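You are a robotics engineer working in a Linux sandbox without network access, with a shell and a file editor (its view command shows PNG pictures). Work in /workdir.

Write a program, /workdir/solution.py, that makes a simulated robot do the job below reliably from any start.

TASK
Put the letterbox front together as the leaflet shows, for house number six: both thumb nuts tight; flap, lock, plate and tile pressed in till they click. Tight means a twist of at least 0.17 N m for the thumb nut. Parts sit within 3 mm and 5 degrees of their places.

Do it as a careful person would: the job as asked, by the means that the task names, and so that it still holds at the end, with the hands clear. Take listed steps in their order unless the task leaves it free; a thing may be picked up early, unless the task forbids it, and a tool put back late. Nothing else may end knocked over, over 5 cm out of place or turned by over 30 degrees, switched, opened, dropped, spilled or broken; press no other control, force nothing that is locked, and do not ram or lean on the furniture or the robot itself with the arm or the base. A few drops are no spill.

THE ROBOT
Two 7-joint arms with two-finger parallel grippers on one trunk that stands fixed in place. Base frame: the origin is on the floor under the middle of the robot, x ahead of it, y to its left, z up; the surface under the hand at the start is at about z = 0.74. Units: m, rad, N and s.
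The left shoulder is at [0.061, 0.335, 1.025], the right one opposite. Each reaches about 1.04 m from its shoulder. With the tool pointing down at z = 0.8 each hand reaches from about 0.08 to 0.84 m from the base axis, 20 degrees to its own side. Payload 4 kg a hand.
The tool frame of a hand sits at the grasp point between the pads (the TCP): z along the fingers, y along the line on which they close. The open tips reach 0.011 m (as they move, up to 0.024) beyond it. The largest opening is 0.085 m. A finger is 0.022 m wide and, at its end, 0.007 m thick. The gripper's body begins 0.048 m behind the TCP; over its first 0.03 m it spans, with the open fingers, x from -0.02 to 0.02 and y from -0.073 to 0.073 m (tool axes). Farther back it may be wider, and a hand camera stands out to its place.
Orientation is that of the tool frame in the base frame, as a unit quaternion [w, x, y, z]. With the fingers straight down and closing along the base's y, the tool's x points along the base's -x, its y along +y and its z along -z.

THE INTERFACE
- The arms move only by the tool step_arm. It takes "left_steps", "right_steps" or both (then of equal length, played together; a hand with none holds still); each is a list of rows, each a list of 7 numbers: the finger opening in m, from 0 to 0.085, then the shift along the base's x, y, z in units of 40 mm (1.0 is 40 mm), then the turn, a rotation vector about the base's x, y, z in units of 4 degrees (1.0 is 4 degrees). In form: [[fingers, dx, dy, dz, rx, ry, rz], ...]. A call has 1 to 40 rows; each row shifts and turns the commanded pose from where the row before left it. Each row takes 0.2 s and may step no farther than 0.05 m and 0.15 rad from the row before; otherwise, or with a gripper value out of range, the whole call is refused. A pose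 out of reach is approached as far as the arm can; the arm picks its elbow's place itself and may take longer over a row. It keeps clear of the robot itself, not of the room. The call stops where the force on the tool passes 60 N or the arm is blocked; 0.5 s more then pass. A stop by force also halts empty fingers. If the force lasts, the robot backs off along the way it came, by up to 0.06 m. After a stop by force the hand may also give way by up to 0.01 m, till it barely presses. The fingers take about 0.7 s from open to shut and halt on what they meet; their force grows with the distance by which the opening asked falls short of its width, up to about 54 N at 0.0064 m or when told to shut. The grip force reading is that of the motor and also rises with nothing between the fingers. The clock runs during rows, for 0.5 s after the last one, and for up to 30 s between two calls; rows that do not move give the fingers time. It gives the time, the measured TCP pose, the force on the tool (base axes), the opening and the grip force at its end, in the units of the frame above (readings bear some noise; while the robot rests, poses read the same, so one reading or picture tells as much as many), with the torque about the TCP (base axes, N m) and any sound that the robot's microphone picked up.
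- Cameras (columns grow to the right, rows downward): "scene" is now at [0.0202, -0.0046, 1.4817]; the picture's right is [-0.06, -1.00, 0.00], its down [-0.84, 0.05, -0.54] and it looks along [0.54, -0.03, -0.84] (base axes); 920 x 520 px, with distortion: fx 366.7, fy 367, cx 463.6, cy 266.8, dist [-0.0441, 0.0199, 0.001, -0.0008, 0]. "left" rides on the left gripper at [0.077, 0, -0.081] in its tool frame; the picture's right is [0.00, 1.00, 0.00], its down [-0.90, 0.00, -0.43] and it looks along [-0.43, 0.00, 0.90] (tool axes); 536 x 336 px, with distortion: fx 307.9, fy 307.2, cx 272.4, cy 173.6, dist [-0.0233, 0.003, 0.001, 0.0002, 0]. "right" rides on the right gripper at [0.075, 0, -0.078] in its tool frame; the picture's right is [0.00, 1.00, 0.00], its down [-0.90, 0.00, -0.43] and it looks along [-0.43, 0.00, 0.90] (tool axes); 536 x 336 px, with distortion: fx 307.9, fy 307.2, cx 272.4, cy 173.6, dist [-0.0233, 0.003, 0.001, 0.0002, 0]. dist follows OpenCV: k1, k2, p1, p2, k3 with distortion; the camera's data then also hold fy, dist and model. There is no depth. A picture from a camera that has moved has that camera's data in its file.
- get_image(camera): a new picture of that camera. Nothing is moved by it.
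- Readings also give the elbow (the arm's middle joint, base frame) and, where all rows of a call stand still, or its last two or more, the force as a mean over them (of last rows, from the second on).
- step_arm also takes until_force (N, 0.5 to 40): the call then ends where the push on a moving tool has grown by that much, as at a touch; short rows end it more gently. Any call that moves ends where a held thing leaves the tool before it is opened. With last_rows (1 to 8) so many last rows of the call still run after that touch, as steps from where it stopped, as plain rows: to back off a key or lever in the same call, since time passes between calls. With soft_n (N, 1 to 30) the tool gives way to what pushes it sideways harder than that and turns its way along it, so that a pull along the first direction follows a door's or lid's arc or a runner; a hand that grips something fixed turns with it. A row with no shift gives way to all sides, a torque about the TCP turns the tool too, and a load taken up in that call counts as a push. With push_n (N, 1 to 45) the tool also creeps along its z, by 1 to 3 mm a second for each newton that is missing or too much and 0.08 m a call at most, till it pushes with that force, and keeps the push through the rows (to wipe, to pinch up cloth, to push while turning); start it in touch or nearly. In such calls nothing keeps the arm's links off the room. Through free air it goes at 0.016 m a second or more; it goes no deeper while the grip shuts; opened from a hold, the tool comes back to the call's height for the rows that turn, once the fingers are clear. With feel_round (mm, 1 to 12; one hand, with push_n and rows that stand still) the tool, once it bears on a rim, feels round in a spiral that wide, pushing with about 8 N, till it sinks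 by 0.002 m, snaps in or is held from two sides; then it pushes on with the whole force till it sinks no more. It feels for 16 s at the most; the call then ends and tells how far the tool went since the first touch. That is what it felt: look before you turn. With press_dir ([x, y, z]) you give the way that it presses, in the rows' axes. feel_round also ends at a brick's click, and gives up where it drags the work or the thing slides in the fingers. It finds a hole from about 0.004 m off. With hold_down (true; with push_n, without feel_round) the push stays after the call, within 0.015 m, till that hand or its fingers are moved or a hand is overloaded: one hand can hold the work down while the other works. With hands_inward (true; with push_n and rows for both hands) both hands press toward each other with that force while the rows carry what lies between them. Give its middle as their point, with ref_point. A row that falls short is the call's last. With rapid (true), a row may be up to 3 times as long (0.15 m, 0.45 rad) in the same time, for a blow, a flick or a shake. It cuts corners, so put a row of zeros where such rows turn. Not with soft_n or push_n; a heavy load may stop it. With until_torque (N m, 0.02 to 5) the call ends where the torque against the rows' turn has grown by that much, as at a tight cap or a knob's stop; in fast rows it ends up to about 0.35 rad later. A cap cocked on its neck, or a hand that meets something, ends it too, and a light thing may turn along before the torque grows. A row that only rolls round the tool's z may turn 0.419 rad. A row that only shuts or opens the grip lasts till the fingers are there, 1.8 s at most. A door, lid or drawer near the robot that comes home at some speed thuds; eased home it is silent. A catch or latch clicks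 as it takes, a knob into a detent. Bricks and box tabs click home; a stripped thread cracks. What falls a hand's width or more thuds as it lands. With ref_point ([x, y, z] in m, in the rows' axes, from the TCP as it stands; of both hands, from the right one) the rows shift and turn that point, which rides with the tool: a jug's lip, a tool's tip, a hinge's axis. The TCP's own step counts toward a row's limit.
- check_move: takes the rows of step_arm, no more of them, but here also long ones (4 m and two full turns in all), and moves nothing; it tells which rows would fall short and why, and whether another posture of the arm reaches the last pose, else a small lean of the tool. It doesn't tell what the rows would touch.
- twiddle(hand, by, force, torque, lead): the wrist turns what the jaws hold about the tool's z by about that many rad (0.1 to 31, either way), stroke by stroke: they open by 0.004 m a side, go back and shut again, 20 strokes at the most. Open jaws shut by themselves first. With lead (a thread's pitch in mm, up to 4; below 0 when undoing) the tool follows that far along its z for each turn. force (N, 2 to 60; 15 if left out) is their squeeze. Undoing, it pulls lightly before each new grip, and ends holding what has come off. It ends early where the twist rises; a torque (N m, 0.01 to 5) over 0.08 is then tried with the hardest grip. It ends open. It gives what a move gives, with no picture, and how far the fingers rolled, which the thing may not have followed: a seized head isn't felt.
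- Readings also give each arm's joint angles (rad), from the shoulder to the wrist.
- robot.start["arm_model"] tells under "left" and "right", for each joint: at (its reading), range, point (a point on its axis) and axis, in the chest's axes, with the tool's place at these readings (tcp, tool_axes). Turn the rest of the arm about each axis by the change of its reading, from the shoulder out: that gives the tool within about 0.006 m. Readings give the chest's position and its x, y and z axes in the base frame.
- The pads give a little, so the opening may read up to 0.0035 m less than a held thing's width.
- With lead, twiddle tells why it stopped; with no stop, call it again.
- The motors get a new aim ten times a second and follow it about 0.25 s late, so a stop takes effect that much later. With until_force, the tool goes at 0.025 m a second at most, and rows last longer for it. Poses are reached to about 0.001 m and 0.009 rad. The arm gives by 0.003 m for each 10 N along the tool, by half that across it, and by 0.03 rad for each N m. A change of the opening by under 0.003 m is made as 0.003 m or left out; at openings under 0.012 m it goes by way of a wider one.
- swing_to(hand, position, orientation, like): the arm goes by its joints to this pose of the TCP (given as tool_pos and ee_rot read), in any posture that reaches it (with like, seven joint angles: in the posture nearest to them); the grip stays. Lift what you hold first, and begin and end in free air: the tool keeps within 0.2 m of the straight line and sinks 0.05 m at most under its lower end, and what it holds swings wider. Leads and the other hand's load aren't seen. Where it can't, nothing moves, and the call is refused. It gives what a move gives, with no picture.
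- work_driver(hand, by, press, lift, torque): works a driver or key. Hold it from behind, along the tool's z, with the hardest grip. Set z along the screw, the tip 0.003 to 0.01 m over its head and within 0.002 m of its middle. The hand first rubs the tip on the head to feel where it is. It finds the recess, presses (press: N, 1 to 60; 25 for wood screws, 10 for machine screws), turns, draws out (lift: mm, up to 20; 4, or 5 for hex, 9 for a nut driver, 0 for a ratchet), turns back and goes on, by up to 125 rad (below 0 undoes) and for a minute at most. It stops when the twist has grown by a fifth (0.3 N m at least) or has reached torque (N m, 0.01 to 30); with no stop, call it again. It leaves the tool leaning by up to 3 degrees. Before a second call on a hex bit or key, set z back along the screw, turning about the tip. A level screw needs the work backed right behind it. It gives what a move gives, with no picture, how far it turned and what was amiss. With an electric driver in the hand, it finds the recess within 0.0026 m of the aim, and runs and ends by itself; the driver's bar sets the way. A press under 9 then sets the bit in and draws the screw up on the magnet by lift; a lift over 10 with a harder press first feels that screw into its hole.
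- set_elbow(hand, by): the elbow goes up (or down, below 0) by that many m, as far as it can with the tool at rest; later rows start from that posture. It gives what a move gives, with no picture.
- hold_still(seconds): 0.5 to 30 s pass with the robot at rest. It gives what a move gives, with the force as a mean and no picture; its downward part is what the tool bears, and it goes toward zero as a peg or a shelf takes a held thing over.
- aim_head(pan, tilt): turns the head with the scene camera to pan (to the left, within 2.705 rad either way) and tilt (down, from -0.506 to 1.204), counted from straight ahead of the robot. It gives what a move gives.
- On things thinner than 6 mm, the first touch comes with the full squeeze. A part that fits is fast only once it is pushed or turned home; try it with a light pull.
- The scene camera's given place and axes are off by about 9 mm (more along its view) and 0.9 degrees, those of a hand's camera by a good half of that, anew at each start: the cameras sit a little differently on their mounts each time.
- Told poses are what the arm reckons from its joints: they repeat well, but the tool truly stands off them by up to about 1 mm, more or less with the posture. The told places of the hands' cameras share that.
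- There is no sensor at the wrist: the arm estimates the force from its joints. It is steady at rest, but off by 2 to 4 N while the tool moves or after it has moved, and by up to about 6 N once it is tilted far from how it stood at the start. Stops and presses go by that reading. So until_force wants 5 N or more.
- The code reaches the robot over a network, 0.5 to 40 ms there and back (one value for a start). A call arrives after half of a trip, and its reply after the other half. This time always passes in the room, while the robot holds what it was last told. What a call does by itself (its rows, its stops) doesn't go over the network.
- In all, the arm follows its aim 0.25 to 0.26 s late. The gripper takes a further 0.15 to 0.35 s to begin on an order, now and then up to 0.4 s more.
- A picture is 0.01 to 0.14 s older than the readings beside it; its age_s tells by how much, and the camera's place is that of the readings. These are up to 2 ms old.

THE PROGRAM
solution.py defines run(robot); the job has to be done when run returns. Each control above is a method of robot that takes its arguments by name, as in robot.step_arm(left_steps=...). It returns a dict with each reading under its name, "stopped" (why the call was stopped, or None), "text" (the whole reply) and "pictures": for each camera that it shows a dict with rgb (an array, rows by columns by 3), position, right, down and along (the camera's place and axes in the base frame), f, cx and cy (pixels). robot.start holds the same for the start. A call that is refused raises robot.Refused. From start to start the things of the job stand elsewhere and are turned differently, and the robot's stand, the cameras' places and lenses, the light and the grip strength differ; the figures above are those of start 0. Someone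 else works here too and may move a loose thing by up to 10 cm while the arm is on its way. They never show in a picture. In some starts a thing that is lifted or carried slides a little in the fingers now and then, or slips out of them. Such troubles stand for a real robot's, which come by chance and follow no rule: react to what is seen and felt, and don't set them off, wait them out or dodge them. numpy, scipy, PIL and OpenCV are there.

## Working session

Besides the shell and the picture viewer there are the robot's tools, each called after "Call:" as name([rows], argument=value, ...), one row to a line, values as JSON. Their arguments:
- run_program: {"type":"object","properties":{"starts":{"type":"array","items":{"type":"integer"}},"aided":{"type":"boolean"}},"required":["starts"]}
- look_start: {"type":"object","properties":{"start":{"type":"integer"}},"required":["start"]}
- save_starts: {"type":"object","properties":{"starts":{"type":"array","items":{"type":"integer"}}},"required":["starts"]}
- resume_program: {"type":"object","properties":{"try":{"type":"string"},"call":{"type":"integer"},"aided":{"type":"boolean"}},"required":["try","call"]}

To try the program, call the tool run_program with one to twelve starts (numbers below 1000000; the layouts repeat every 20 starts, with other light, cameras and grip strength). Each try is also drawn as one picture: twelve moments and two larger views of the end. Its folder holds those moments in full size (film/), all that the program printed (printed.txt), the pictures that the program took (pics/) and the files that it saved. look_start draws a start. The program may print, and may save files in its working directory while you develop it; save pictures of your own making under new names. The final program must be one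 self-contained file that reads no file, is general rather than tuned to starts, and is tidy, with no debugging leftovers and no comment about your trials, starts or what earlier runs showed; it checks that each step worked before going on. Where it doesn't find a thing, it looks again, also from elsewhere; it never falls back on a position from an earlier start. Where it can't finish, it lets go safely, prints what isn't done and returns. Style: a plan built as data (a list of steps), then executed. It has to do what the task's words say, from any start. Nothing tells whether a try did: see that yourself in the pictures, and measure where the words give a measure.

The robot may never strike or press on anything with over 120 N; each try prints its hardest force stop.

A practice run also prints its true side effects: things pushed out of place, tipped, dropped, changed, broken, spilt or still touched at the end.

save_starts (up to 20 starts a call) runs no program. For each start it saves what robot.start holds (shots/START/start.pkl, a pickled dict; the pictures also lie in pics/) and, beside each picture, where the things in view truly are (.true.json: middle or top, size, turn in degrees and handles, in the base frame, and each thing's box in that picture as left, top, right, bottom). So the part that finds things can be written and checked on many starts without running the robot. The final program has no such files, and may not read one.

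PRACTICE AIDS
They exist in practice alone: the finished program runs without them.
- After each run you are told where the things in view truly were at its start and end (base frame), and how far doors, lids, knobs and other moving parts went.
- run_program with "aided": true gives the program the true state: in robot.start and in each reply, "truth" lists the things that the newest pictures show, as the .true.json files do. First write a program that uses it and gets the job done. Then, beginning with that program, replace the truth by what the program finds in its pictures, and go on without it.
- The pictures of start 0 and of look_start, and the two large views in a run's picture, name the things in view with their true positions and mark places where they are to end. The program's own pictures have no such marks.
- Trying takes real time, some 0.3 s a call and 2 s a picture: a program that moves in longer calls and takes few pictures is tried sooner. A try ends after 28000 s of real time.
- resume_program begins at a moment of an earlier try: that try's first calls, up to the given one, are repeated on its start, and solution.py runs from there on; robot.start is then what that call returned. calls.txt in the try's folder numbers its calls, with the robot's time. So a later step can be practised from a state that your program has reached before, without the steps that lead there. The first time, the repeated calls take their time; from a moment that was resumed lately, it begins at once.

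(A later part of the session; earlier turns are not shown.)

```bash
cd /workdir; cat src/g_bench.py
```

```text
# ---------------------------------------------------------------- the bench: what is where, and moving about it

class Bench:
    MARGIN = 20.0

    def __init__(self, robot):
        self.link = Link(robot)
        self.arms = [Arm(self.link, name) for name in HANDS]
        self.arm = None                 # the one at work; the other is parked
        self.frame = None
        self.fitted = {}                # the parts on the frame by their names, with their poses in it
        self.loose = []
        self.step = None                # the step at hand
        self.wanted = None              # its part, where that was last known to be
        self.doubted = False            # that part seemed to be in its hole, but was not
        self.before = None              # the head camera's picture at the beginning of that step
        self.overview = None
        self.bias = np.eye(4)           # takes what the head camera sees to where it is
        self.clutter = np.zeros((0, 3))
        self.bumps = []                 # where the finger tips have met something unforeseen

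    def place_of(self, name):
        return self.frame if name == "frame" else self.frame @ self.fitted[name].at

    def seat_of(self, step):
        return self.place_of(step.base) @ step.seat

    def assembly(self):
        """The frame and the parts on it, by their names."""
        kinds = {} if self.frame is None else {"frame": "frame", **{name: it.kind for name, it in self.fitted.items()}}
        return {name: Thing(kind, self.place_of(name)) for name, kind in kinds.items()}

    def occluders(self, name):
        """The shapes, with their poses, that may hide some of a part of the assembly."""
        things = [thing for key, thing in self.assembly().items() if key not in (name, "frame")]
        held = [(arm.load.shape, arm.tool @ arm.load.at) for arm in self.arms if arm.load]
        return held + [(thing.shape, thing.at) for thing in things]

    # ---- keeping clear

    def others(self, but):
        things = [thing for thing in self.loose if thing is not but]
        return things if but and but.kind == "frame" else things + list(self.assembly().values())

    def ground(self, but, near, radius):
        """Points all through the known things about a place."""
        points = np.vstack([np.zeros((0, 3))] + [thing.points(4) for thing in self.others(but)])
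        return points[norm(points[:, :2] - near[:2, 3], axis=1) < radius]

    def obstacles(self, but=None):
        return cKDTree(np.vstack([self.clutter] + self.bumps + [thing.points() for thing in self.others(but)]))

    def gaps(self, tree, poses, balls):
        """For each ball the least room that it has, up to the margin, with the tool at these poses."""
        middles = np.stack([apply(at, balls[:, :3]) for at in poses])
        room = np.minimum(tree.query(middles, distance_upper_bound=80)[0], middles[..., 2] - TABLE + 12)
        return np.minimum(room.min(0) - balls[:, 3], self.MARGIN)

    def effort(self, tree, arm, at, opening):
        """How awkward a pose of the tool is."""
        cramped = self.MARGIN - self.gaps(tree, [at], hand_balls(opening))
        stretch = arm.stretch(at)
        strains = (abs(arm.winding(at)) - 90) / 45, (abs(stretch - 490) - 200) / 15, (abs(arm.bend(at) - 58) - 40) / 4
        return ((np.maximum(strains, 0) ** 2).sum() + stretch / 400 + (cramped ** 2).sum() / 200
                + 0.6 * (arm is not self.arm))

    def choose(self, options, limit=np.inf):
        """Of options (cost, arm, poses, ...) the cheapest whose poses are in reach, if any; its arm is then at work."""
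        for option in sorted(options, key=lambda option: option[0])[:20]:
            cost, arm, poses = option[:3]
            if cost < limit:
                self.work_with(arm)
                if arm.reaches(*poses):
                    note("chose", arm.name, cost, [(round(arm.winding(at)), round(arm.stretch(at)), round(arm.bend(at))) for at in poses])
                    return option
        return None

    def nearest(self, ways, opening):
        """Of several ways, each a list of the tool's poses, the easiest for either hand, which is then at work."""
        tree = self.obstacles()
        choice = self.choose([(sum(self.effort(tree, arm, at, opening) + tilt_of(at @ DOWN) / 10 for at in way)
                               + abs(arm.winding(way[0]) - arm.winding(arm.tool)) / 360, arm, way)
                              for arm in self.arms for way in ways(arm)])
        if not choice:
            raise Failed("no hand can get there")
        self.arm.opening = opening
        return choice[2]

    def travel(self, goal):
        """Takes the hand at work to a pose by the shortest way that is clear and in reach."""
        arm, tree = self.arm, self.obstacles()
        balls = hand_balls(max(arm.opening, arm.width))
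        if arm.load:
            points = arm.load.points(20)
            balls = np.vstack([balls, np.c_[points, np.zeros(len(points))]])
        ends = arm.tool, goal
        needed, longest = self.gaps(tree, ends, balls) - 3, max(728, *map(arm.stretch, ends))
        shortest = min(280, *map(arm.stretch, ends))

        def way(rise, inward):
            start, end = (raised(at, max(0, min(other[2, 3] for other in ends) + rise - at[2, 3])) for at in ends)
            return [start, *(pose(-inward * unit(at[:3, 3] * (1, 1, 0))) @ at for at in (start, end)), end, goal]

        def fault(goals):
            poses = arm.route(goals, 15)
            stretches = [arm.stretch(at) for at in poses]
            return (np.maximum(needed - self.gaps(tree, poses, balls), 0).max() + len(poses) / 100
                    + max(0, max(stretches) - longest, shortest - min(stretches)))

        ways = [way(rise, inward) for inward in (0, 90) for rise in (0, 20, 45, 75, 110, 150, 200, 260)]
        arm.go(*min(ways, key=fault), step=22 if arm.load else 35)

    def park(self):
        if self.arm:
            self.travel(self.arm.home)
            self.arm.swing_home()
        self.arm = None

    def work_with(self, arm):
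        if arm is not self.arm:
            self.park()
            self.arm = arm

    def clear_view(self):
        """Lifts both hands from where they start and swings them aside."""
        for arm in self.arms:
            arm.move(raised(arm.tool, max(0, 1100 - arm.tool[2, 3])))
        for arm in self.arms:
            arm.swing_home()

    # ---- looking

    def vantage(self, at, height, yaws):
        """Takes a hand to where its camera looks down on a pose, and gives the picture."""
        goals = [flat(*at[:3, 3], yaw_of(at) + yaw) @ flat(-35, 0, height) @ DOWN for yaw in yaws]
        self.travel(*self.nearest(lambda arm: [[arm.eased(goal, at[:3, 3])] for goal in goals], 85.0))
        return self.arm.look()

    def look_over(self):
        """Parks the hands and gives the head camera's picture of the table."""
        self.park()
        self.link.call("aim_head", pan=0.0, tilt=0.95)
        return View(self.link.picture("scene"))

    def sweep(self, kind):
        """Yields the places at which a hand camera, from high above the table, seems to see a thing."""
        for x, y in ((420, -170), (650, -170), (650, 280), (420, 280)):
            with suppress(Failed):
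                at, merit = Overview(self.vantage(flat(x, y, TABLE), 290, ANY_WAY)).spot(kind)
                note("sweep", kind, at, merit)
                if merit > 0.35:
                    yield at

    def survey(self, view, kinds):
        """Finds the frame and the loose parts of these kinds in the head camera's picture; gives those that moved."""
        overview = Overview(view)
        seen, merit = overview.spot("frame")
        note("spot frame", seen, merit)
        guesses = [] if self.frame is None else [self.frame]
        if merit > 0.35:
            guesses.insert(0, self.bias @ seen)
            overview.blot(SHAPES["frame"], seen)
        if self.frame is None:
            self.clutter = overview.clutter()
        self.measure_frame(itertools.chain(guesses, self.sweep("frame")))
        if apart(self.frame, seen)[0] < 45:
            self.bias = pose(self.frame[:3, 3] - seen[:3, 3])

        overview = self.overview = Overview(view)
        overview.compare(self.before)
        overview.blot(SHAPES["frame"], inv(self.bias) @ self.frame)
        found, order = [], list(PATCHES).index
        known = [(old.kind, inv(self.bias) @ old.at) for old in self.loose if old.kind in kinds]
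        for kind, near in sorted(known, key=lambda old: order(old[0])) + [(kind, None) for kind in sorted(kinds, key=order)]:
            if [thing.kind for thing in found].count(kind) < kinds.count(kind):
                at, merit = overview.spot(kind, near)
                note("spot", kind, at, merit, near is not None)
                if merit > 0.48:
                    found.append(Thing(kind, self.bias @ raised(at, PARTS[kind].rest), LIES[kind][0]))
                    overview.blot(found[-1].shape, raised(at, PARTS[kind].rest))

        def same(old, new):
            return old.kind == new.kind and norm(old.at[:2, 3] - new.at[:2, 3]) < 15

        moved = [new for new in found if not any(same(old, new) for old in self.loose)]
        kept = [old for old in self.loose if any(same(old, new) for new in found)
                or old.kind not in [new.kind for new in moved]]
        self.clutter, self.loose = apply(self.bias, overview.clutter()), kept + moved
        return moved

    def measure_frame(self, guesses):
        """Finds the frame at one of these poses; a hand that has not done so yet learns from it how its camera sits."""
        known = self.frame
        for guess in guesses:
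            reverse = known is not None and abs(wrap(yaw_of(guess) - yaw_of(known))) > 90
            self.frame = guess @ flat(yaw=180 * reverse)
            with suppress(Failed):
                for arm in self.arms[::-1]:
                    if arm.fix is None:
                        self.learn_camera(arm)
                at, share = locate(self.vantage(self.frame, 190, ANY_WAY), SHAPES["frame"], self.frame, LYING, 36, 6)
                note("frame", at, share)
                if share > 0.5:
                    self.frame = flat(*at[:2, 3], TABLE, yaw_of(at))
                    return
        self.frame = known
        raise Failed("the frame is not to be seen")

    def learn_camera(self, arm):
        self.work_with(arm)
        arm.opening = 85.0
        at, views, poses = self.frame, [], []
        for winding, height, radius in ((90, 200, 45), (90, 105, 10), (-90, 105, 40), (-90, 200, 10)):
            yaw = arm.bearing(self.frame) + 180 + winding * arm.side
            self.travel(arm.eased(flat(*at[:2, 3], TABLE, yaw) @ flat(-25, 0, height) @ DOWN, at[:3, 3]))
            view = arm.look()
            at, _ = locate(view, SHAPES["frame"], flat(*at[:3, 3], yaw_of(at)), FREE, radius, 3 if views else 6,
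                           span(4 if views else 20, 4))
            at, share = refine(view, SHAPES["frame"], at, FREE)
            note("calib", at, share)
            if share < 0.6:
                raise Failed("the frame is not where the head camera saw it")
            views.append(view)
            poses.append(at)
        fix, at, error = calibrate(views, SHAPES["frame"], poses)
        note("fix", fix[:3, 3], turn_of(fix), at, error)
        if error > 2.5:
            raise Failed("the frame did not stay where it was")
        arm.fix, self.frame = fix, at

    def sight(self, view, thing, radius, turn, yaws=(0,)):
        """Finds a thing in a hand camera's picture, near where it is thought to lie and turned by one of the yaws."""
        if thing.kind == "nut" and not thing.upright:
            at, merit = thing.glimpse(view, radius, 0, ())
        else:
            fits = [locate(thing.clearest(view), thing.shape, thing.at @ flat(yaw=yaw), ASKEW if thing.askew else LYING,
                           radius, 0 if thing.round else turn) for yaw in yaws]
            at, merit = max(((at, replace(thing, at=at).merit(view, share) if len(yaws) > 1 else share) for at, share in fits),
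                            key=lambda result: result[1])
        note("sight", thing.kind, at, merit, radius)
        if merit < (0.3 if thing.askew else 0.4):
            raise Failed(f"the {thing.kind} is not where it was")
        thing.at = at @ flat(yaw=yaw_of(thing.at) - yaw_of(at)) if thing.round else at

    def inspect(self, kind):
        """Looks closely at a loose part of a kind, and tells how it lies."""
        thing = self.wanted = next((thing for thing in self.loose if thing.kind == kind), None)
        if thing is None:
            raise Failed(f"no {kind} is to be seen")
        if thing.long:
            self.sight(self.vantage(thing.at, 150, (0, 180)), thing, 24, 6, (0, 180))
        else:
            self.sight(self.vantage(thing.at, 125, ANY_WAY), thing, 24, 45, (0,) if thing.round else (0, 90, 180, 270))
        return thing

    # ---- looking for a part that is lost

    def credence(self, thing, ground):
        """What is easily mistaken is believed where the head camera saw a change, and where it has ground to lie on."""
        news = float(ramp(self.overview.newness(thing.shape, inv(self.bias) @ thing.at), 0.05, 0.3))
        if not thing.askew:
            return 0.8 + 0.2 * news if thing.kind == "nut" else 1.0
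        under_it = np.abs(apply(inv(thing.at), ground)[:, :2]) < np.abs(cloud(thing.shape)[:, :2]).max(0) + 5
        return (0.5 + 0.45 * news) * (1.0 if under_it.all(1).any() else 0.85)

    def candidates(self, view, thing, cells, ground, others):
        """The likeliest poses of a part that lies one way up, so many cells of a grid about its place."""
        cell, sweep = (30, 15) if thing.long else (16, 30)
        yaws = [0] if thing.round else range(0, 360 if thing.shape.bodies or thing.long and thing.marked else 180, sweep)
        trials = []
        for x, y, yaw in itertools.product(span(cells * cell, cell), span(cells * cell, cell), yaws):
            at = rested(thing.shape, flat(*(thing.at[:2, 3] + (x, y)), TABLE, yaw), ground)
            points = outline(view, thing.shape, at, others)
            if tilt_of(at) < 50 and len(points) >= 10:
                trial = replace(thing, askew=at[2, 3] > TABLE + 2)
                heights = sorted({0, 0 if trial.askew else PARTS[thing.kind].rest})
                trial.at, merit = next(search(trial.clearest(view), points, at, cell / 2 + 1,
                                              0 if thing.round else sweep / 2, heights))
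                trials.append((trial.at, (trial.merit(view, merit) if thing.kind == "flap" else merit) * self.credence(trial, ground)))
        return distinct(sorted(trials, key=lambda trial: -trial[1]), cloud(thing.shape, 30), 6)

    def fits(self, view, start, others):
        """Yields the ways to fit a part to a picture, aslant as it starts or flat on a level near by, with their shares."""
        eye, at, rest = view.camera[:3, 3], start.at, PARTS[start.kind].rest
        trials = [(replace(start, askew=True), ASKEW)]
        for level in {0, rest, 35, 43}:
            if abs(at[2, 3] - TABLE - level) < (12 if start.long else 8):
                place = eye + (at[:3, 3] - eye) * (TABLE + level - eye[2]) / (at[2, 3] - eye[2])
                trials.append((replace(start, at=flat(*place, yaw_of(at)), askew=level > rest), LYING))
        for (trial, spread), yaw in itertools.product(trials, (0, 180) if start.shape.edges else (0,)):
            fit, share = refine(trial.clearest(view), trial.shape, trial.at @ flat(yaw=yaw), spread, others, (5, 4, 3, 2, 2))
            if not trial.askew or fit[2, 3] > TABLE + 5 or tilt_of(fit) > (3 if start.long else 12):
                yield replace(trial, at=fit), share

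    def readings(self, view, kind, near, cells):
        """Yields the ways in which a picture may show a part near a place, however it lies, with their merits."""
        ground = self.ground(None, near, 210 if Thing(kind, near).long else 80)
        others = [(thing.shape, thing.at) for thing in self.others(None)]
        seat = self.seat_of(self.step)
        for part in (0, 0.45, 0.9) if apart(near, seat)[0] < 100 and not self.doubted else ():
            at, share = refine(view, SHAPES[kind], raised(seat, part * PARTS[kind].sunk), LYING, others)
            thing = Thing(kind, at, askew=True)
            yield thing, thing.merit(view, share) * self.credence(thing, ground) + 0.08 * (norm(at[:2, 3] - seat[:2, 3]) < 2)
        for shape in LIES[kind]:
            lying = Thing(kind, flat(*near[:2, 3], TABLE), shape)
            if kind == "nut":
                lying.at, merit = lying.glimpse(view, 16 * cells + 8, 180, others)
                yield lying, merit * self.credence(lying, ground)
                continue
            for at in [near] + self.candidates(view, lying, cells, ground, others):
                for thing, share in self.fits(view, Thing(kind, at, shape), others):
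                    yield thing, thing.merit(view, share) * self.credence(thing, ground)
        if kind == "nut":
            fast = [thing.at for thing in self.assembly().values() if thing.kind == kind]
            for at, merit in lumps(view, flat(*near[:2, 3], TABLE + 41, yaw_of(self.frame)), 16 * cells + 8):
                if (np.abs((inv(self.frame) @ at)[:2, 3]) < (125, 91)).all() and all(apart(at, it)[0] > 22 for it in fast):
                    thing = Thing(kind, at, askew=True)
                    yield thing, merit * self.credence(thing, ground)

    def recognise(self, view, kind, near, cells):
        """The likeliest of those readings; a part is a little more likely to lie the way up that it did before."""
        face = self.wanted.own[:3, 2] if self.wanted else np.array([0, 0, 1.0])
        best = max(((thing, merit + 0.02 * thing.own[:3, 2] @ face) for thing, merit in self.readings(view, kind, near, cells)),
                   key=lambda result: result[1], default=(None, 0.0))
        note("recognise", kind, *([LIES[kind].index(best[0].shape), best[0].at, best[0].askew] if best[0] else []), best[1], near, cells)
        return best

    def sightings(self, kind, places):
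        """Looks at one place after another, and closely from several sides at what may be a part; yields what it sees."""
        for place in places:
            with suppress(Failed):
                long = Thing(kind, place).long
                view = self.vantage(flat(*place[:2, 3], TABLE + 20), 190 if long else 140, ANY_WAY)
                thing, merit = self.recognise(view, kind, place, 2)
                for turn in (0, 30, -30):
                    if merit > 0.4:
                        view = self.vantage(thing.at @ flat(turn, turn), 150 if long else 115, (turn, turn + 180) if long else ANY_WAY)
                        thing, merit = self.recognise(view, kind, thing.at, 1)
                        yield thing, merit

    def hunt(self, kind, places):
        """Finds a part at one of these places: the first sighting that is beyond doubt, or else the best."""
        best = None, 0.5
        for sighting in self.sightings(kind, places):
            best = max(best, sighting, key=lambda result: result[1])
            if best[1] > PARTS[kind].sure:
                break
        if best[0] is None:
            raise Failed(f"no {kind} is to be seen")
        self.wanted = best[0]
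        self.overview.blot(self.wanted.shape, inv(self.bias) @ self.wanted.at)
        self.clutter = apply(self.bias, self.overview.clutter())
        self.loose.insert(0, self.wanted)
```

```bash
cd /workdir; cat src/f_parts.py src/d_finder.py
```

```text
# ---------------------------------------------------------------- how the parts are handled

def marks(z, rings=(), paths=()):
    """Points along rings (x, y, diameter) and along paths of x-y pairs, at a height."""
    points = [ring(x, y, across, z, 48)[0][:, :2] for x, y, across in rings]
    points += [np.linspace(one, two, 20) for path in paths for one, two in zip(path, path[1:])]
    return np.insert(np.vstack(points), 2, z, axis=1)


SIX = marks(15, [(0, -7, 15.6)], [[(-8, -6), (-7, 3), (-3, 10.5), (5, 15)]])
MAIL = marks(15, [(2.1, -2.2, 7.4), (12.9, 6.1, 0)],
             [[(-18.7, -6.3), (-18.7, 6.3), (-12.6, -2.2), (-6.5, 6.3), (-6.5, -6.3)],
              [(6.5, 1.5), (6.5, -6.3)], [(12.9, 1.5), (12.9, -6.3)], [(18.9, 6.5), (18.9, -6.3)]])
LOCK_HEAD = (0, 0, 22.5)
ANY_WAY = tuple(range(0, 360, 30))


@dataclass
class Part:
    width: float                # between the pads, which close along its y
    tips: tuple                 # where the finger tips hold it
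    rim: float                  # how high over its seat it meets the rim of its hole
    sunk: float                 # it is in its hole when it stands no higher than this
    sure: float                 # a sighting of it with this merit is beyond doubt
    top: float = 0.0            # where it is pressed
    spins: tuple = (0,)         # the turns that leave it as good as the same
    rest: float = 0.0           # how high over the table it waits
    marks: np.ndarray = None    # points that tell which way round it lies
    ink: float = -1.0           # whether they are lighter or darker than the rest of it


PARTS = {
    "flap": Part(12, (0, 0, 8), rim=8, sunk=5.5, sure=0.72, top=21, spins=(0, 180)),
    "hatch": Part(12.5, (0, 42, 9.5), rim=8, sunk=2.5, sure=0.95, marks=marks(8.7, [(3, -20, k) for k in (2, 8, 14)])),
    "panel": Part(56, (0, 0, 1.5), rim=17, sunk=12, sure=0.95, rest=12, marks=marks(8, [(3, -8, k) for k in (2, 8, 14)])),
    "nut": Part(24.5, (0, 0, 2), rim=9, sunk=7.6, sure=0.7, spins=ANY_WAY),
    "lock": Part(22.5, (0, 0, 19), rim=16.5, sunk=13, sure=0.7, top=29, spins=ANY_WAY),
    "plate": Part(24, (0, 0, 5), rim=3.5, sunk=2.1, sure=0.8, top=15, marks=MAIL, ink=1.0),
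    "tile": Part(44, (0, 0, 5), rim=3.5, sunk=2.1, sure=0.8, top=15, marks=SIX),
}


@dataclass(eq=False)
class Thing:
    """A part where it lies, or, in the hand, where it sits in the tool's frame."""
    kind: str
    at: np.ndarray
    shape: Shape = None     # the way up that it lies; upright if none is given
    askew: bool = False     # it lies on or against something else

    def __post_init__(self):
        self.shape = self.shape or SHAPES[self.kind]

    @property
    def own(self):
        return self.at @ self.shape.own

    @property
    def upright(self):
        return self.shape.own[2, 2] > 0.99

    @property
    def round(self):
        """It looks the same from all sides."""
        return bool(self.shape.bodies) and abs(self.shape.own[2, 2]) > 0.99

    @property
    def long(self):
        return np.ptp(cloud(self.shape)[:, 0]) > 100

    @property
    def marked(self):
        """It has marks, and they face up."""
        return self.upright and PARTS[self.kind].marks is not None

    @property
    def rest(self):
        """The height of the rest on which it waits, if it does."""
        rest = PARTS[self.kind].rest
        return rest if abs(self.at[2, 3] - TABLE - rest) < 3 and not self.askew else 0.0

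    def points(self, step=8.0):
        return apply(self.at, cloud(self.shape, step))

    def clearest(self, view):
        """The view, or its hues, whichever shows it better."""
        return view.hue if self.shape.bodies else view

    def likeness(self, view):
        """How well its marks show where they should, up to 1."""
        part = PARTS[self.kind]
        half_x, half_y, z = np.abs(part.marks).max(0) + (3, 3, 0)
        face = np.log(view.plane(view.tone.mean(2), self.own @ flat(z=z), half_x, half_y, 0.5) + 5)
        gaps = cKDTree(part.marks[:, :2]).query(np.stack(np.meshgrid(span(half_x, 0.5), span(half_y, 0.5)), -1))[0]
        face, ink = (unit(values - values.mean()) for values in (face.ravel(), np.exp(-(gaps.ravel() / 2.2) ** 2)))
        return part.ink * face @ ink

    def filling(self, view):
        """How well its colour, brass or dark, fills its outline and ends there, up to 1."""
        pieces = self.shape.bodies + [np.array(list(itertools.product(*zip(*corners)))) for corners in self.shape.boxes]
        mask = np.uint8(np.max([view.mask(apply(self.own, piece)) for piece in pieces], 0))
        if mask.sum() < 50:
            return 0.0
        near = cv2.distanceTransform(1 - mask, cv2.DIST_L2, 3) < min(18, 0.4 * np.sqrt(mask.sum()))
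        colour = view.hue.tone[near] @ (0, 1, -1) if self.kind == "lock" else -view.tone[near][:, 0]
        colour = np.clip(colour, *np.percentile(colour, (25, 80)))
        return unit(colour - colour.mean()) @ unit(mask[near] - mask[near].mean())

    def glimpse(self, view, radius, turn, others):
        """Where a nut on the table shows best within a radius and a turn, and its merit.

        What faces up mirrors the ceiling and the rest the table. On its side it shows its ribs, and upside down its hole.
        """
        step, half = 0.7, 19
        points = apply(self.shape.own, np.vstack(self.shape.bodies))
        roof = points[points[:, 2] > points[:, 2].max() - 4.7]
        away = np.hypot(*np.meshgrid(span(half, step), span(half, step)))
        mask = cv2.GaussianBlur(hull_mask(roof[:, :2] / step + len(away) // 2, away.shape), (0, 0), 1.5)
        boss, hole = (away > 4) & (away < 7), away < 2
        pallor = np.float32(view.hue.tone @ (-1, 0, 1))
        pallor -= np.percentile(view.plane(pallor, self.at, radius + half, radius + half, 2), 25)
        for shape, at in others:
            pallor *= 1 - cv2.dilate(view.mask(apply(at, cloud(shape))), np.ones((9, 9)))
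        best = self.at, 0.0
        for yaw in span(0 if self.round else turn, 10):
            at = self.at @ flat(yaw=yaw)
            sheen, light = (view.plane(image, at @ flat(z=z), radius + half, radius + half, step) for image, z in
                            ((np.clip(pallor, 8, 45), roof[:, 2].mean()), (view.tone.mean(2), roof[:, 2].max())))
            merits = cv2.matchTemplate(sheen, mask, cv2.TM_CCOEFF_NORMED) * ramp(under(sheen, mask), 9, 18)
            if not self.round:
                across, along = np.square(np.gradient(light))
                merits += 0.6 * (under((across - along) / (across + along + 4), mask) - 0.1)
            elif not self.upright:
                merits += np.clip(np.log(under(light, boss) / under(light, hole)) - 0.35, -0.3, 0.15)
            _, merit, _, place = cv2.minMaxLoc(merits)
            if merit > best[1]:
                best = at @ flat(*(np.subtract(place, len(merits) // 2) * step)), merit
        return best

    def merit(self, view, share):
        """How well a view shows it, about 1 at best, given the share of its edges that fit."""
        if self.kind in ("lock", "flap"):
            return (share + self.filling(view)) / 2
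        return share * (0.5 + self.likeness(view)) if self.marked else share


@dataclass
class Grip:
    at: np.ndarray      # the tool's pose in the thing's frame
    width: float
    cost: float = 0.0


def pinch(tips, width, yaw=0.0, lean=0.0):
    """The tool's pose with the finger tips at a point; leant, with their lower corners at its height."""
    tips = np.add(tips, (0, 0, 11 * abs(np.sin(np.radians(lean)))))
    return flat(*tips, yaw) @ pose(turn=(0, lean, 0)) @ flat(z=tip_reach(width)) @ DOWN


def pinches(tips, width, yaws, leans=(0,)):
    return [Grip(pinch(tips, width, yaw, lean), width, abs(lean) / 4) for yaw in yaws for lean in leans]


def grips(thing):
    """The ways to take a thing so that it can be fitted; on a rest, the pads cover all of its sides."""
    part = PARTS[thing.kind]
    if thing.upright:
        tips = np.subtract(part.tips, (0, 0, 0.7 * thing.rest))
        return pinches(tips, part.width, *((ANY_WAY,) if thing.round else ((0, 180), (0, -8, 8, -16, 16))))
    if thing.kind == "lock" and not thing.round:
        head, back = apply(thing.shape.own, LOCK_HEAD), flat(z=tip_reach(part.width) - 4) @ DOWN
        return [Grip(flat(*head, yaw) @ pose(turn=(0, lean, 0)) @ back, part.width, cost)
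                for yaw, lean, cost in ((180, 45, 0), (180, 55, 0.3), (180, 35, 0.5), (0, -30, 2))]
    return []


def handles(thing, studs=False):
    """The ways to take a thing so that it can be moved about on the table, by its studs too if it is only to slide."""
    if thing.kind == "frame":
        return pinches((0, 20, 36), PARTS["hatch"].width, (0, 180), (0, -15, 15))
    part, size = PARTS[thing.kind], np.ptp(cloud(thing.shape), axis=0)
    if thing.long:
        aside = 20 if thing.kind == "flap" else 40
        holds = [(np.add(part.tips, (x, 0, 0)), part.width, (0, 180), abs(x) / 10) for x in (0, -aside, aside)]
        holds += [((x, y, low + 2), across, ANY_WAY, 2) for x, y, across, low, _ in thing.shape.posts if studs]
        return [replace(grip, cost=grip.cost + cost) for tips, width, yaws, cost in holds
                for grip in pinches(tips, width, yaws, (0, -15, 15, -30, 30))]
    if thing.kind == "nut" and thing.askew:
        return [replace(grip, at=grip.at @ flat(aside), cost=grip.cost + abs(aside) / 4)
                for grip in pinches(part.tips, part.width + 2, ANY_WAY, (0, -15, 15)) for aside in (0, -4, 4)]
    x, _, z = apply(thing.shape.own, LOCK_HEAD) if thing.kind == "lock" else (0, 0, size[2] / 2)
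    if thing.shape.bodies:
        widths = dict.fromkeys(ANY_WAY if thing.round else (0, 180), part.width)
    else:
        widths = {0: size[1], 90: size[0], 180: size[1], 270: size[0]}
    return [grip for yaw, width in widths.items() for lean in (0, -15, 15, -30, 30, -45, 45, -60, 60)
            for grip in pinches((x, 0, max(2.0, z - 3 - 11 * abs(np.sin(np.radians(lean))))), width, (yaw,), (lean,))]


def rested(shape, at, ground):
    """The pose in which a thing that is let down at a place comes to rest on the table and the `ground` points."""
    half = np.abs(cloud(shape)[:, :2]).max(0)
    under = apply(inv(at), ground)
    under = under[(np.abs(under[:, :2]) < half).all(1)]
    if not len(under):
        return at
    under = np.vstack([under, [(i * half[0], j * half[1], 0) for i in (-1, 1) for j in (-1, 1)]])
    x, y, height = linprog([0, 0, 1], -np.c_[under[:, :2], np.ones(len(under))], -under[:, 2], bounds=(None, None)).x
    return at @ pose((0, 0, height), unit(np.array([y, -x, 0])) * np.degrees(np.arctan(np.hypot(x, y))))


def lumps(view, at, radius):
    """Yields the poses, shifted from `at` by up to a radius, that are most like a nut's, any way up, and their merits."""
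    half = 19
    image = np.dstack([view.hue.tone, 40 * np.log(view.tone.mean(2) + 10)])
    image = view.plane(image, raised(at, 11), radius + half, radius + half, 1)
    x, y = np.meshgrid(span(half, 1), span(half, 1))
    away, merits = np.hypot(x, y), 0
    for heading in range(0, 360, 20):
        sector = np.abs(wrap(np.degrees(np.arctan2(y, x)) - heading)) < 15
        inner, outer = (sector & (away > low) & (away < low + 2.5) for low in (10, 14))
        contrast = norm(cv2.filter2D(image, -1, inner / inner.sum() - outer / outer.sum()), axis=2)[half:-half, half:-half]
        merits += np.sqrt(contrast / (contrast + 8)) / 18
    for row, column in np.argwhere((merits == cv2.dilate(merits, np.ones((15, 15)))) & (merits > 0.65)):
        yield at @ flat(column - radius, row - radius), merits[row, column] ** 2


def keyway(view, lock):
    """By how much the keyway of an upright lock is turned from the y of a pose, and how dark it is."""
    face = np.log(view.plane(view.tone, lock @ flat(z=PARTS["lock"].top), 14, 14, 0.25) + 5).astype(np.float32)
    light, brass = face.mean(2), ramp(face[..., 1] - face[..., 2], 0.1, 0.3)
    depths = np.zeros(180)
    for yaw in range(180):
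        left, slot, right = (average(light, [box(x, 0, 1.3, 8, 0, 0)], yaw, 0.25) for x in (-2.4, 0, 2.4))
        depth = (np.minimum(left, right) - slot) * average(brass, fence(4, 10, 0, 2), yaw, 0.25)
        depths[yaw] = depth[24:-24, 24:-24].max()
    weights = np.maximum(depths - 0.75 * depths.max(), 0)
    return np.degrees(np.angle(weights @ np.exp(2j * np.radians(range(180))))) / 2, depths.max()


def hand_balls(opening):
    """The hand and the wrist as balls in the tool's frame: x, y, z, radius."""
    tip, inner = tip_reach(opening), opening / 2
    pairs = [(6, inner + 4, tip - 6, 6), (-6, inner + 4, tip - 6, 6), (0, inner + 8, tip - 22, 12),
             (0, inner + 16, tip - 48, 20), (0, inner + 5, -65, 24), (70, 22, -88, 24), (52, 22, -150, 30)]
    return np.array([(x, side * y, z, radius) for x, y, z, radius in pairs for side in (-1, 1)]
                    + [(0, 0, z, 46) for z in range(-110, -330, -40)], float)


# ---------------------------------------------------------------- finding the parts from afar

AREA = flat(580, 60, TABLE), 460, 620   # the middle and the half sides of what the hands can get at


def ramp(values, start, full):
    return np.clip((values - start) / (full - start), 0, 1).astype(np.float32)


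def under(image, mask):
    """For each place of a mask within an image, the image's mean under it."""
    return cv2.matchTemplate(np.float32(image), np.float32(mask / mask.sum()), cv2.TM_CCORR)


def average(image, boxes, yaw, step):
    """For each place in a picture of the table, its mean over the ground that boxes cover, turned about that place."""
    half = max(norm(np.abs(corners).max(0)[:2]) for corners in boxes)
    x, y = np.meshgrid(span(half, step), span(half, step))
    local = apply(flat(yaw=-yaw), np.stack([x, y, 0 * x], -1))[..., :2]
    mask = np.any([((local >= low[:2]) & (local <= high[:2])).all(-1) for low, high in boxes], 0)
    return np.maximum(cv2.filter2D(image, -1, np.float32(mask / mask.sum()), borderType=cv2.BORDER_CONSTANT), 0)


def fence(length, width, gap, thick=8):
    """Boxes that run round a rectangle at a distance."""
    x, y = (length + thick) / 2 + gap, (width + thick) / 2 + gap
    return [box(i * x, j * y, 2 * x * abs(j) + thick, 2 * y * abs(i) + thick, 0, 0)
            for i, j in ((-1, 0), (1, 0), (0, -1), (0, 1))]


@dataclass
class Patch:
    """How a thing shows from afar: one material on its face, another all round it."""
    material: str
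    face: list
    ground: str
    around: list
    height: float
    period: float = 180.0
    least: float = 0.0      # a face that is filled no more than this counts for nothing
    crowded: float = 0.0    # what a side counts for when something else lies right beside it


PATCHES = {
    "frame": Patch("pale", SHAPES["frame"].boxes, "wood", fence(250, 182, 22), 30, 360, 0.5, 0.6),
    "hatch": Patch("pale", [box(0, 0, 208, 96, 0, 0)], "wood", fence(214, 102, 10), 9),
    "panel": Patch("pale", [box(0, 0, 196, 50, 0, 0)], "wood", fence(202, 56, 8), 18),
    "flap": Patch("dark", [box(0, 0, 208, 26, 0, 0)], "wood", fence(214, 30, 6), 6),
    "plate": Patch("blue", [box(0, 0, 48, 24, 0, 0)], "bare", fence(50, 24, 8), 9),
    "tile": Patch("speck", [box(0, 0, 34, 44, 0, 0)], "bare", fence(34, 44, 8), 9),
    "nut": Patch("speck", [box(0, 0, 20, 20, 0, 0)], "bare", fence(24, 24, 6), 11, 5),
    "lock": Patch("brass", [box(0, 0, 20, 16, 0, 0)], "bare", fence(28, 22, 6), 11),
}


class Overview:
    """A picture of the table from afar, with a map for each material of how surely the pixels show it."""

    def __init__(self, view):
        self.view = view
        red, green, blue = np.moveaxis(np.log(cv2.GaussianBlur(view.rgb, (0, 0), 0.6) + 8), 2, 0)
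        traits = np.dstack([(red + green + blue) / 3, red - green, green - blue])
        ahead = view.plane(traits, flat(500, 50, TABLE), 280, 380, 8).reshape(-1, 3)
        ahead = ahead[ahead[:, 0] > 0]
        low, high = np.percentile(ahead[:, 1], (60, 90))
        wood = np.median(ahead[(ahead[:, 1] >= low) & (ahead[:, 1] <= high)], 0)
        light, redness, yellowness = np.moveaxis(traits - wood, 2, 0)
        pallor = -redness - yellowness
        window = int(82.5 * view.focus[0] / (view.camera[2, 3] - TABLE)) | 1
        sheen = cv2.medianBlur(np.uint8(np.clip(pallor, 0, 0.3) * 800), min(window, 151)) / 800
        plain, speck = ramp(pallor, 0.12, 0.28), ramp(pallor - sheen, 0.08, 0.22)
        coloured = ramp(yellowness - redness, 0.1, 0.24)

        self.maps = {"wood": 1 - np.maximum(plain, coloured), "bare": 1 - np.maximum((plain + speck) / 2, coloured),
                     "pale": plain * ramp(light, -0.05, 0.2), "dark": plain * ramp(light, 0.15, -0.05),
                     "speck": speck, "blue": ramp(pallor, 0.45, 0.7),
                     "brass": np.maximum(ramp(yellowness - np.abs(redness), 0.03, 0.12), 0.6 * speck)}
        self.top = np.uint8((np.abs(redness) < 0.05) & (np.abs(pallor) < 0.1) & (light > -0.3))
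        self.news = None

    @cached_property
    def table(self):
        """The pixels that the table's top covers."""
        _, labels, facts, _ = cv2.connectedComponentsWithStats(cv2.morphologyEx(self.top, cv2.MORPH_OPEN, np.ones((5, 5))))
        return hull_mask(np.argwhere((labels > 0) & (facts[labels, cv2.CC_STAT_AREA] > 3000))[:, ::-1], labels.shape)

    def compare(self, earlier):
        """Maps where things show now that an earlier picture from the same place did not show."""
        low, high = cv2.erode(earlier.tone, np.ones((3, 3))), cv2.dilate(earlier.tone, np.ones((3, 3)))
        change = norm(self.view.tone - np.clip(self.view.tone, low, high), axis=2) * self.table
        self.news = cv2.morphologyEx(ramp(change, 6, 16) * np.float32(self.maps["wood"] < 0.7), cv2.MORPH_CLOSE, np.ones((5, 5)))

    def newness(self, shape, at):
        """How much of a thing would lie where the picture has changed."""
        return sample(self.news, self.view.project(apply(at, cloud(shape)))[None]).mean()

    def changes(self, shape, step=3.0):
        """The places of the changes that are most like a thing in size."""
        middle, half_x, half_y = AREA
        _, _, facts, middles = cv2.connectedComponentsWithStats(np.uint8(self.level(self.news, 26, step) > 0.5))
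        misfits = np.abs(np.log(facts[1:, cv2.CC_STAT_AREA] * step ** 2 / np.ptp(cloud(shape)[:, :2], axis=0).prod()))
        return [middle @ flat(*(middles[1 + i] * step - (half_x, half_y)), 26) for i in np.argsort(misfits)[:3]
                if misfits[i] < 3]

    def level(self, image, height, step):
        middle, half_x, half_y = AREA
        return self.view.plane(image, raised(middle, height), half_x, half_y, step)

    def spot(self, name, near=None, step=3.0):
        """The pose on the table, anywhere or near a given one, at which a thing matches best, and how well, up to 1."""
        patch = PATCHES[name]
        reach = 15 + np.abs(patch.around).max() * 1.5
        middle, half_x, half_y = AREA if near is None else (flat(*near[:2, 3], TABLE), reach, reach)
        face, around = (self.view.plane(self.maps[key], raised(middle, patch.height), half_x, half_y, step)
                        for key in (patch.material, patch.ground))
        x, y = np.meshgrid(span(half_x, step), span(half_y, step))
        best = middle, 0.0
        for yaw in np.arange(0, patch.period, 5):
            sides = np.sort([average(around, [side], yaw, step) for side in patch.around], 0)
            sides[0] += patch.crowded * (1 - sides[0])
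            match = ramp(average(face, patch.face, yaw, step), patch.least, 1) * np.sqrt(sides.prod(0))
            _, merit, _, (column, row) = cv2.minMaxLoc(match * (near is None or np.hypot(x, y) < 15))
            if merit > best[1]:
                best = middle @ flat(x[row, column], y[row, column], 0, yaw), merit
        return best

    def blot(self, shape, at):
        """Paints a thing that has been found over with bare table."""
        covered = cv2.dilate(self.view.mask(apply(at, cloud(shape))), np.ones((7, 7))) > 0
        for key, values in self.maps.items():
            values[covered] = key in ("wood", "bare")

    def clutter(self, step=10.0):
        """Points that may lie within the things not painted over, and points beyond the table's edge.

        The tallest things are leaflets, which lean back.
        """
        middle, half_x, half_y = AREA
        layers = [self.level(self.maps["wood"], height, step) < 0.1 for height in np.arange(0, 280, step)]
        table = self.level(cv2.erode(self.table, np.ones((13, 13))), 0, step) > 0.5
        solid = np.logical_and.accumulate([table & layer for layer in layers])
        layer, row, column = np.nonzero(solid)
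        points = apply(middle, np.c_[span(half_x, step)[column], span(half_y, step)[row], layer * step])
        points[:, :2] += unit(points[:, :2]) * (0.45 * step * layer * solid[-1, row, column])[:, None]
        row, column = np.nonzero(~table)
        return np.vstack([points, apply(middle, np.c_[span(half_x, step)[column], span(half_y, step)[row], 0 * row - 12])])
```

```bash
cd /workdir; cat src/e_arm.py src/a_geom.py; cat work/dbg.py work/mk.sh work/hook_cfg.py work/hook_drop.py
```

```text
# ---------------------------------------------------------------- the arms

class Failed(Exception):
    """A step did not work."""


class Link:
    """The robot, its newest readings and the number of clicks that it has heard."""

    def __init__(self, robot):
        self.robot = robot
        self.readings = dict(robot.start)
        self.clicks = 0

    def call(self, control, **arguments):
        try:
            reply = getattr(self.robot, control)(**arguments)
        except self.robot.Refused as refusal:
            raise Failed(f"{control} was refused: {refusal}") from None
        self.readings.update(reply)
        self.clicks += any(line.startswith("heard") and ("snap" in line or "click" in line)
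                           for line in reply["text"].splitlines())
        return reply

    def picture(self, camera):
        return self.call("get_image", camera=camera)["pictures"][camera]


class Arm:
    UPPER, FORE, HAND = 421.0, 314.0, 309.0     # from the shoulder to the elbow, the wrist and the TCP
    EASY = 715.0                                # the elbow keeps some bend with the wrist this far out

    def __init__(self, link, name):
        self.link, self.name = link, name
        self.side = 1 if name == "left" else -1
        self.shoulder = np.array([61.0, 335.0 * self.side, 1025.0])
        self.home = flat(300, 480 * self.side, 1080, -90 * self.side) @ DOWN
        self.opening = min(self.width, 85.0)
        self.mount = inv(self.tool) @ View(link.robot.start["pictures"][name]).told
        self.fix = None     # the mounting error of its camera
        self.aim = None     # where it was last told to go
        self.load = None

    def reading(self, what):
        return np.array(self.link.readings[f"{self.name}_{what}"], float)

    @property
    def tool(self):
        out = pose(self.reading("tool_pos") * 1000)
        out[:3, :3] = Rotation.from_quat(np.roll(self.reading("ee_rot"), -1)).as_matrix()
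        return out

    @property
    def width(self):
        return float(self.reading("width")) * 1000

    def look(self):
        view = View(self.link.picture(self.name), np.eye(4) if self.fix is None else self.fix)
        view.tool = view.told @ inv(self.mount)
        view.fingers = [(finger_shape(self.width), view.tool)]
        return view

    def bearing(self, at):
        return np.degrees(np.arctan2(*(at[:2, 3] - self.shoulder[:2])[::-1]))

    def winding(self, at):
        """How far the last joint is turned from its middle with the tool at a pose."""
        return wrap(twist_of(at) - self.bearing(at) - 180)

    def stretch(self, at):
        return norm(apply(at, (0, 0, -self.HAND)) - self.shoulder)

    def bend(self, at):
        """How far the wrist is bent inward with the tool at a pose and the elbow up; at 0 it flips over."""
        way = apply(at, (0, 0, -self.HAND)) - self.shoulder
        far = norm(way)
        dip = np.arccos(np.clip((self.FORE ** 2 + far ** 2 - self.UPPER ** 2) / (2 * self.FORE * far), -1, 1))
        return np.degrees(np.arctan2(-at[2, 2], unit(way[:2]) @ at[:2, 2]) - dip + np.arcsin(way[2] / far))

    def eased(self, at, pivot):
        """A pose leant about a point toward the shoulder, just so far that the arm gets there easily."""
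        axis = apply(flat(yaw=self.bearing(pose(pivot))), (0, -1, 0))
        for lean in range(0, 45, 2):
            out = pose(pivot, axis * lean) @ pose(-pivot) @ at
            if self.stretch(out) <= self.EASY:
                break
        return out

    def route(self, goals, step=35.0, sweep=8.0):
        """Poses, a row apart, through the goals; the wrist turns the way that keeps it off its stops."""
        here = self.tool
        if self.aim is not None and max(apart(self.aim, here)) > 3:
            here = self.aim
        joint = -self.side * np.degrees(self.reading("joint angles")[6])
        winding = joint + wrap(self.winding(here) - joint)
        poses = [here]
        for goal in goals:
            lean, twist = lean_of(here), twist_of(here)
            spin = wrap(twist_of(goal) - twist)
            wound = winding + spin - (self.bearing(goal) - self.bearing(here))
            if abs(wound) > (195 if abs(spin) < 45 else 180):
                spin, wound = spin + wrap(wound) - wound, wrap(wound)
            shift, tilt = goal[:3, 3] - here[:3, 3], lean_of(goal) - lean
            count = int(np.ceil(max(norm(shift) / step, (abs(spin) + norm(tilt)) / sweep, 1e-6)))
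            poses += [pose(here[:3, 3] + shift * part, lean + tilt * part) @ flat(yaw=twist + spin * part) @ DOWN
                      for part in np.arange(1, count + 1) / count]
            here, winding = goal, wound
        return poses

    def row(self, shift=(0, 0, 0), turn=(0, 0, 0)):
        return [self.opening / 1000, *(float(v) / 40 for v in shift), *(float(v) / 4 for v in turn)]

    def rows(self, poses):
        return [self.row(two[:3, 3] - one[:3, 3], turn_of(two @ inv(one))) for one, two in zip(poses, poses[1:])]

    def reaches(self, *goals):
        rows = self.rows(self.route(goals, 200, 45))
        return "fall short" not in self.link.call("check_move", **{self.name + "_steps": rows})["text"]

    def play(self, rows, **options):
        """Plays rows and tells why they were stopped, if they were."""
        for first in range(0, len(rows), 40):
            stopped = self.link.call("step_arm", **{self.name + "_steps": rows[first:first + 40]}, **options)["stopped"]
            if stopped:
                self.aim = None
                return stopped
        return None

    def move(self, *goals, step=35.0, **options):
        rows = self.rows(self.route(goals, step)) + [self.row()]
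        self.aim = goals[-1]
        return self.play(rows, **options)

    def go(self, *goals, step=35.0):
        stopped = self.move(*goals, step=step)
        if stopped or max(apart(self.tool, goals[-1])) > 10:
            self.aim = None
            raise Failed(f"the {self.name} hand did not get there: {stopped or 'out of reach'}")

    def lift(self, height):
        low = self.tool
        stopped = self.move(raised(low, height), step=15)
        if stopped or self.tool[2, 3] < low[2, 3] + height / 2:
            raise Failed(f"the {self.name} hand did not get clear: {stopped or 'out of reach'}")

    def lower(self, goal):
        """Goes gently to a pose, and tells whether it met something on the way."""
        return bool(self.move(goal, step=3, until_force=6))

    def settle(self, goal, lever=20.0):
        """Nudges the tool till what lies up to `lever` from it is where it should be."""
        self.aim = None
        for _ in range(3):
            shift, turn = goal[:3, 3] - self.tool[:3, 3], turn_of(goal @ inv(self.tool))
            if norm(shift[:2]) < 0.4 and abs(np.radians(turn[2])) * lever < 0.4 and abs(shift[2]) < 0.8:
                return
            self.play([self.row(0.6 * shift, 0.6 * turn), self.row()])

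    def grip(self, opening):
        self.opening = float(np.clip(opening, 0, 85))
        self.play([self.row()])

    def use(self, control, **arguments):
        """Runs one of the robot's own routines with this hand."""
        self.aim = None
        return self.link.call(control, hand=self.name, **arguments)

    def swing(self, at, bend):
        """Goes to a pose by the joints, into the posture with the elbow up and the wrist bent so far inward."""
        like = np.radians([-self.side * self.bearing(at), 17, 0, 86, 0, bend, -self.side * self.winding(at)])
        quaternion = np.roll(Rotation.from_matrix(at[:3, :3]).as_quat(), 1)
        self.use("swing_to", position=(at[:3, 3] / 1000).tolist(), orientation=quaternion.tolist(), like=like.tolist())

    def swing_home(self):
        """Goes aside into the usual posture; a wrist that is flipped over is first held straight out and flipped back."""
        with suppress(Failed):
            return self.swing(self.home, 75)
        wrist, axis = apply(self.home, (0, 0, -self.HAND)), apply(flat(yaw=self.bearing(self.home)), (0, -1, 0))
        straight = pose(wrist, 65 * axis) @ pose(-wrist) @ self.home
        self.go(self.home, straight)
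        with suppress(Failed):
            self.swing(straight, 15)
        self.go(self.home)
import copy
import itertools
from contextlib import suppress
from dataclasses import dataclass, field, replace
from functools import cached_property

import cv2
import numpy as np
from numpy.linalg import inv, norm
from scipy.optimize import linprog
from scipy.spatial import cKDTree
from scipy.spatial.transform import Rotation

TABLE = 740.0
HANDS = ("left", "right")


# ---------------------------------------------------------------- poses

def pose(shift=(0, 0, 0), turn=(0, 0, 0)):
    """A 4 x 4 pose from a shift and a rotation vector."""
    out = np.eye(4)
    out[:3, :3] = cv2.Rodrigues(np.radians(np.asarray(turn, float)))[0]
    out[:3, 3] = shift
    return out


def flat(x=0.0, y=0.0, z=0.0, yaw=0.0):
    return pose((x, y, z), (0, 0, yaw))


def raised(at, height):
    return flat(z=height) @ at


def apply(at, points):
    return np.asarray(points, float) @ at[:3, :3].T + at[:3, 3]


def turn_of(at):
    return np.degrees(Rotation.from_matrix(at[:3, :3]).as_rotvec())


def yaw_of(at):
    """The heading of a pose, read from its y axis so that a lean about y leaves it alone."""
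    return np.degrees(np.arctan2(-at[0, 1], at[1, 1]))


def tilt_of(at):
    return np.degrees(np.arccos(np.clip(at[2, 2], -1, 1)))


def apart(one, two):
    """The distance and the angle between two poses."""
    return norm(one[:3, 3] - two[:3, 3]), norm(turn_of(one @ inv(two)))


def wrap(angle, period=360.0):
    return (angle + period / 2) % period - period / 2


def unit(vectors):
    return vectors / np.maximum(norm(vectors, axis=-1, keepdims=True), 1e-9)


def span(half, step):
    return np.arange(-int(half / step), int(half / step) + 1) * float(step)


DOWN = pose(turn=(0, 180, 0))


def lean_of(tool):
    """The rotation vector that takes a tool from pointing straight down to where it points."""
    return unit(np.cross((0, 0, -1), tool[:3, 2])) * tilt_of(tool @ DOWN)


def twist_of(tool):
    """The heading that a tool has once its lean is taken back."""
    return yaw_of(pose(turn=-lean_of(tool)) @ tool)


# ---- debug layer
import pickle, time
np.set_printoptions(suppress=True,precision=2,linewidth=220)
def show(at): return np.r_[at[:3,3],turn_of(inv(flat(yaw=yaw_of(at)))@at)[:2],yaw_of(at)].round(2)
def showt(at): return show(at@inv(DOWN))
_log=open('log.txt','w')
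def _fmt(x):
    if isinstance(x,np.ndarray) and x.shape==(4,4): x=show(x)
    if isinstance(x,np.ndarray): return '['+' '.join(f'{v:.1f}' for v in x.ravel())+']'
    return f'{x:.2f}' if isinstance(x,(float,np.floating)) else str(x)
def note(*a):
    s=' '.join(_fmt(x) for x in a); print('#',s,file=_log,flush=True)
    if a[0] in ('FAILED',): print(f'[{Link.n}]',s[:400 if 'BUG' in s else 90])
def _th(t): return (t.kind,t.at,LIES[t.kind].index(t.shape),t.askew)
def trace(e):
    import traceback
    return '' if isinstance(e,Failed) else 'BUG '+' '.join(traceback.format_exception(e)[-3:]).replace('\n',' ')
_call=Link.call
KNOWN=('time_s','left_','right_','chest','head pan','stops so far','left joints allow','right joints allow')
Link.n=0
def _dbg_call(self,control,**a):
    Link.n+=1
    try: r=_call(self,control,**a)
    except Failed as e: print(f'  [{Link.n}] REFUSED',e,file=_log,flush=True); raise
    if control=='get_image':
        pic=dict(r['pictures'][a['camera']]); arm=[x for x in Link.job.arms if x.name==a['camera']]
        pickle.dump(dict(pic=pic,last={k:v for k,v in self.readings.items() if k not in('pictures','truth')},truth=r.get('truth'),hand=a['camera'],fix=arm[0].fix if arm else None,
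            state=dict(frame=Link.job.frame,fitted={k:(t.kind,t.at) for k,t in Link.job.fitted.items()},loose=[_th(t) for t in Link.job.loose],load=_th(arm[0].load) if arm and arm[0].load else None,wanted=Link.job.wanted and _th(Link.job.wanted),bias=Link.job.bias)),open(f'p{Link.n:03d}.pkl','wb'))
        print(f'  [{Link.n}] picture',a['camera'],file=_log,flush=True)
    elif control=='check_move':
        if 'fall short' in r['text']: print(f'  [{Link.n}] check',r['text'][:200].replace('\n',' '),file=_log,flush=True)
    else:
        h=a.get('hand') or ('left' if 'left_steps' in a else 'right')
        q=r[h+'_ee_rot']; T=pose(np.array(r[h+'_tool_pos'])*1000); T[:3,:3]=Rotation.from_quat(np.roll(q,-1)).as_matrix()
        extra=[l[:130] for l in r['text'].split('\n') if not l.startswith(KNOWN)]
        print(f'  [{Link.n}] {r["time_s"]} {control[:5]} {h[0]}',{k:v for k,v in a.items() if not k.endswith('_steps') and k not in('hand','position','orientation','like')} or '',_fmt(showt(T)),'F',r[h+'_ft_force'],'w',round(r[h+'_width']*1000,1),'j',_fmt(np.array(r[h+'_joint angles'])),extra or '',file=_log,flush=True)
    return r
Link.call=_dbg_call
_init=Bench.__init__
def _dbg_init(self,robot): _init(self,robot); Link.job=self
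Bench.__init__=_dbg_init
#!/bin/bash
cd /workdir; cat src/[a-x]_*.py work/dbg.py "$@" > solution.py; python3 -m py_compile solution.py
SEED=3
PD=1.0
LATE=0.7
DROP={'left nut','right nut'}


# ---- dev only: let parts fall on the way
_play=Arm.play
_rng=None; _plan={}
def _hook_play(self,rows,**options):
    global _rng
    job=Link.job
    if _rng is None: _rng=np.random.default_rng(int(np.asarray(job.link.robot.start['pictures']['scene']['rgb'],float).sum())+SEED)
    if self.load and self.opening==0 and not options and job.step.name in DROP and len(rows)>2:
        p=_plan.setdefault(job.step.name,[_rng.choice([1,2,-1],p=[.7*PD,.3*PD,1-PD]),0])
        if p[1]==p[0]:
            p[1]+=1
            k=int(_rng.integers(max(1,int(len(rows)*LATE)),len(rows)))
            w=self.width/1000+0.012
            _play(self,rows[:k][:-37 or None] if k>37 else [])
            _play(self,rows[:k][-37:]+[[w]+r[1:] for r in (rows[k:]+[self.row()]*3)[:3]])
            self.aim=None
            note('HOOK drop',job.step.name,k,len(rows),self.tool@self.load.at)
            return 'the held thing left the tool (hook)'
        p[1]+=1
    return _play(self,rows,**options)
Arm.play=_hook_play
```

```bash
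cd /workdir; cat work/lg.sh; cat work/nl.py | head -40; grep -n "confirm tile\|FAILED\|STEP" runs/023_start52/log.txt | cut -c1-220
```

```text
#!/bin/bash
# lg.sh RUN FROM TO : compact log between calls
awk -v a="$2" -v b="$3" '{ if (match($0,/^  \[[0-9]+\]/)) { n=substr($0,4,RLENGTH-4)+0 } if (n>=a && n<=b) print }' /workdir/runs/$1/log.txt | grep -v "\] picture\|aim_h\|# spot \(nut\|lock\|tile\|plate\)" | sed -E 's/ j \[[^]]*\]//; s/^  //; s/step_ //; s/the force on the tool changed by.*/touch/; s/\{.until_force.: 6\}/UF/' | cut -c1-${4:-170}
# nl.py RUN FROM TO KEY: decisions with the truth
import sys,re,pickle,numpy as np
run,lo,hi,key=sys.argv[1],int(sys.argv[2]),int(sys.argv[3]),sys.argv[4]
n=0;last=None
for l in open(f'/workdir/runs/{run}/log.txt'):
    m=re.match(r'  \[(\d+)\] (picture)?',l)
    if m: n=int(m.group(1))
    if not lo<=n<=hi: continue
    if m and m.group(2):
        d=pickle.load(open(f'/workdir/runs/{run}/p{n:03d}.pkl','rb'))
        t=[([round(c*1000) for c in x['centre']],x['tilt']) for x in d['truth'] or [] if key in x['name'] and 'rest' not in x['name']]
        if t!=last and t: print(f'   TRUTH@{n}',t); last=t
    elif l.startswith('#') and not re.match(r'# (chose|spot (?!%s)|direct|held|base|frame|gripped)'%key.split()[-1],l): print(n,l[2:].strip()[:125])
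    elif m and ('stopped' in l and 'UF' not in l and 'until_force' not in l or 'heard' in l): print(re.sub(r' j \[[^]]*\]','',l.strip())[:200])
5:# STEP flap
93:# STEP hatch
134:# STEP panel
174:# STEP left nut
197:# FAILED left nut the right hand did not get there: the held thing left the tool (hook) 
334:# FAILED left nut the fingers did not close on the nut 
551:# STEP right nut
579:# FAILED right nut the right hand did not get there: the held thing left the tool (hook) 
637:# STEP lock
744:# STEP plate
758:# FAILED plate the plate is not where it was 
863:# STEP tile
916:# confirm tile [0.3 -0.2 -0.0 -0.0 0.0 0.3] 0.71 0.39 0.35 -0.18
921:# confirm tile [5.7 -0.1 0.0 -0.0 -0.0 -0.1] 0.99 5.73 0.10 0.96
```

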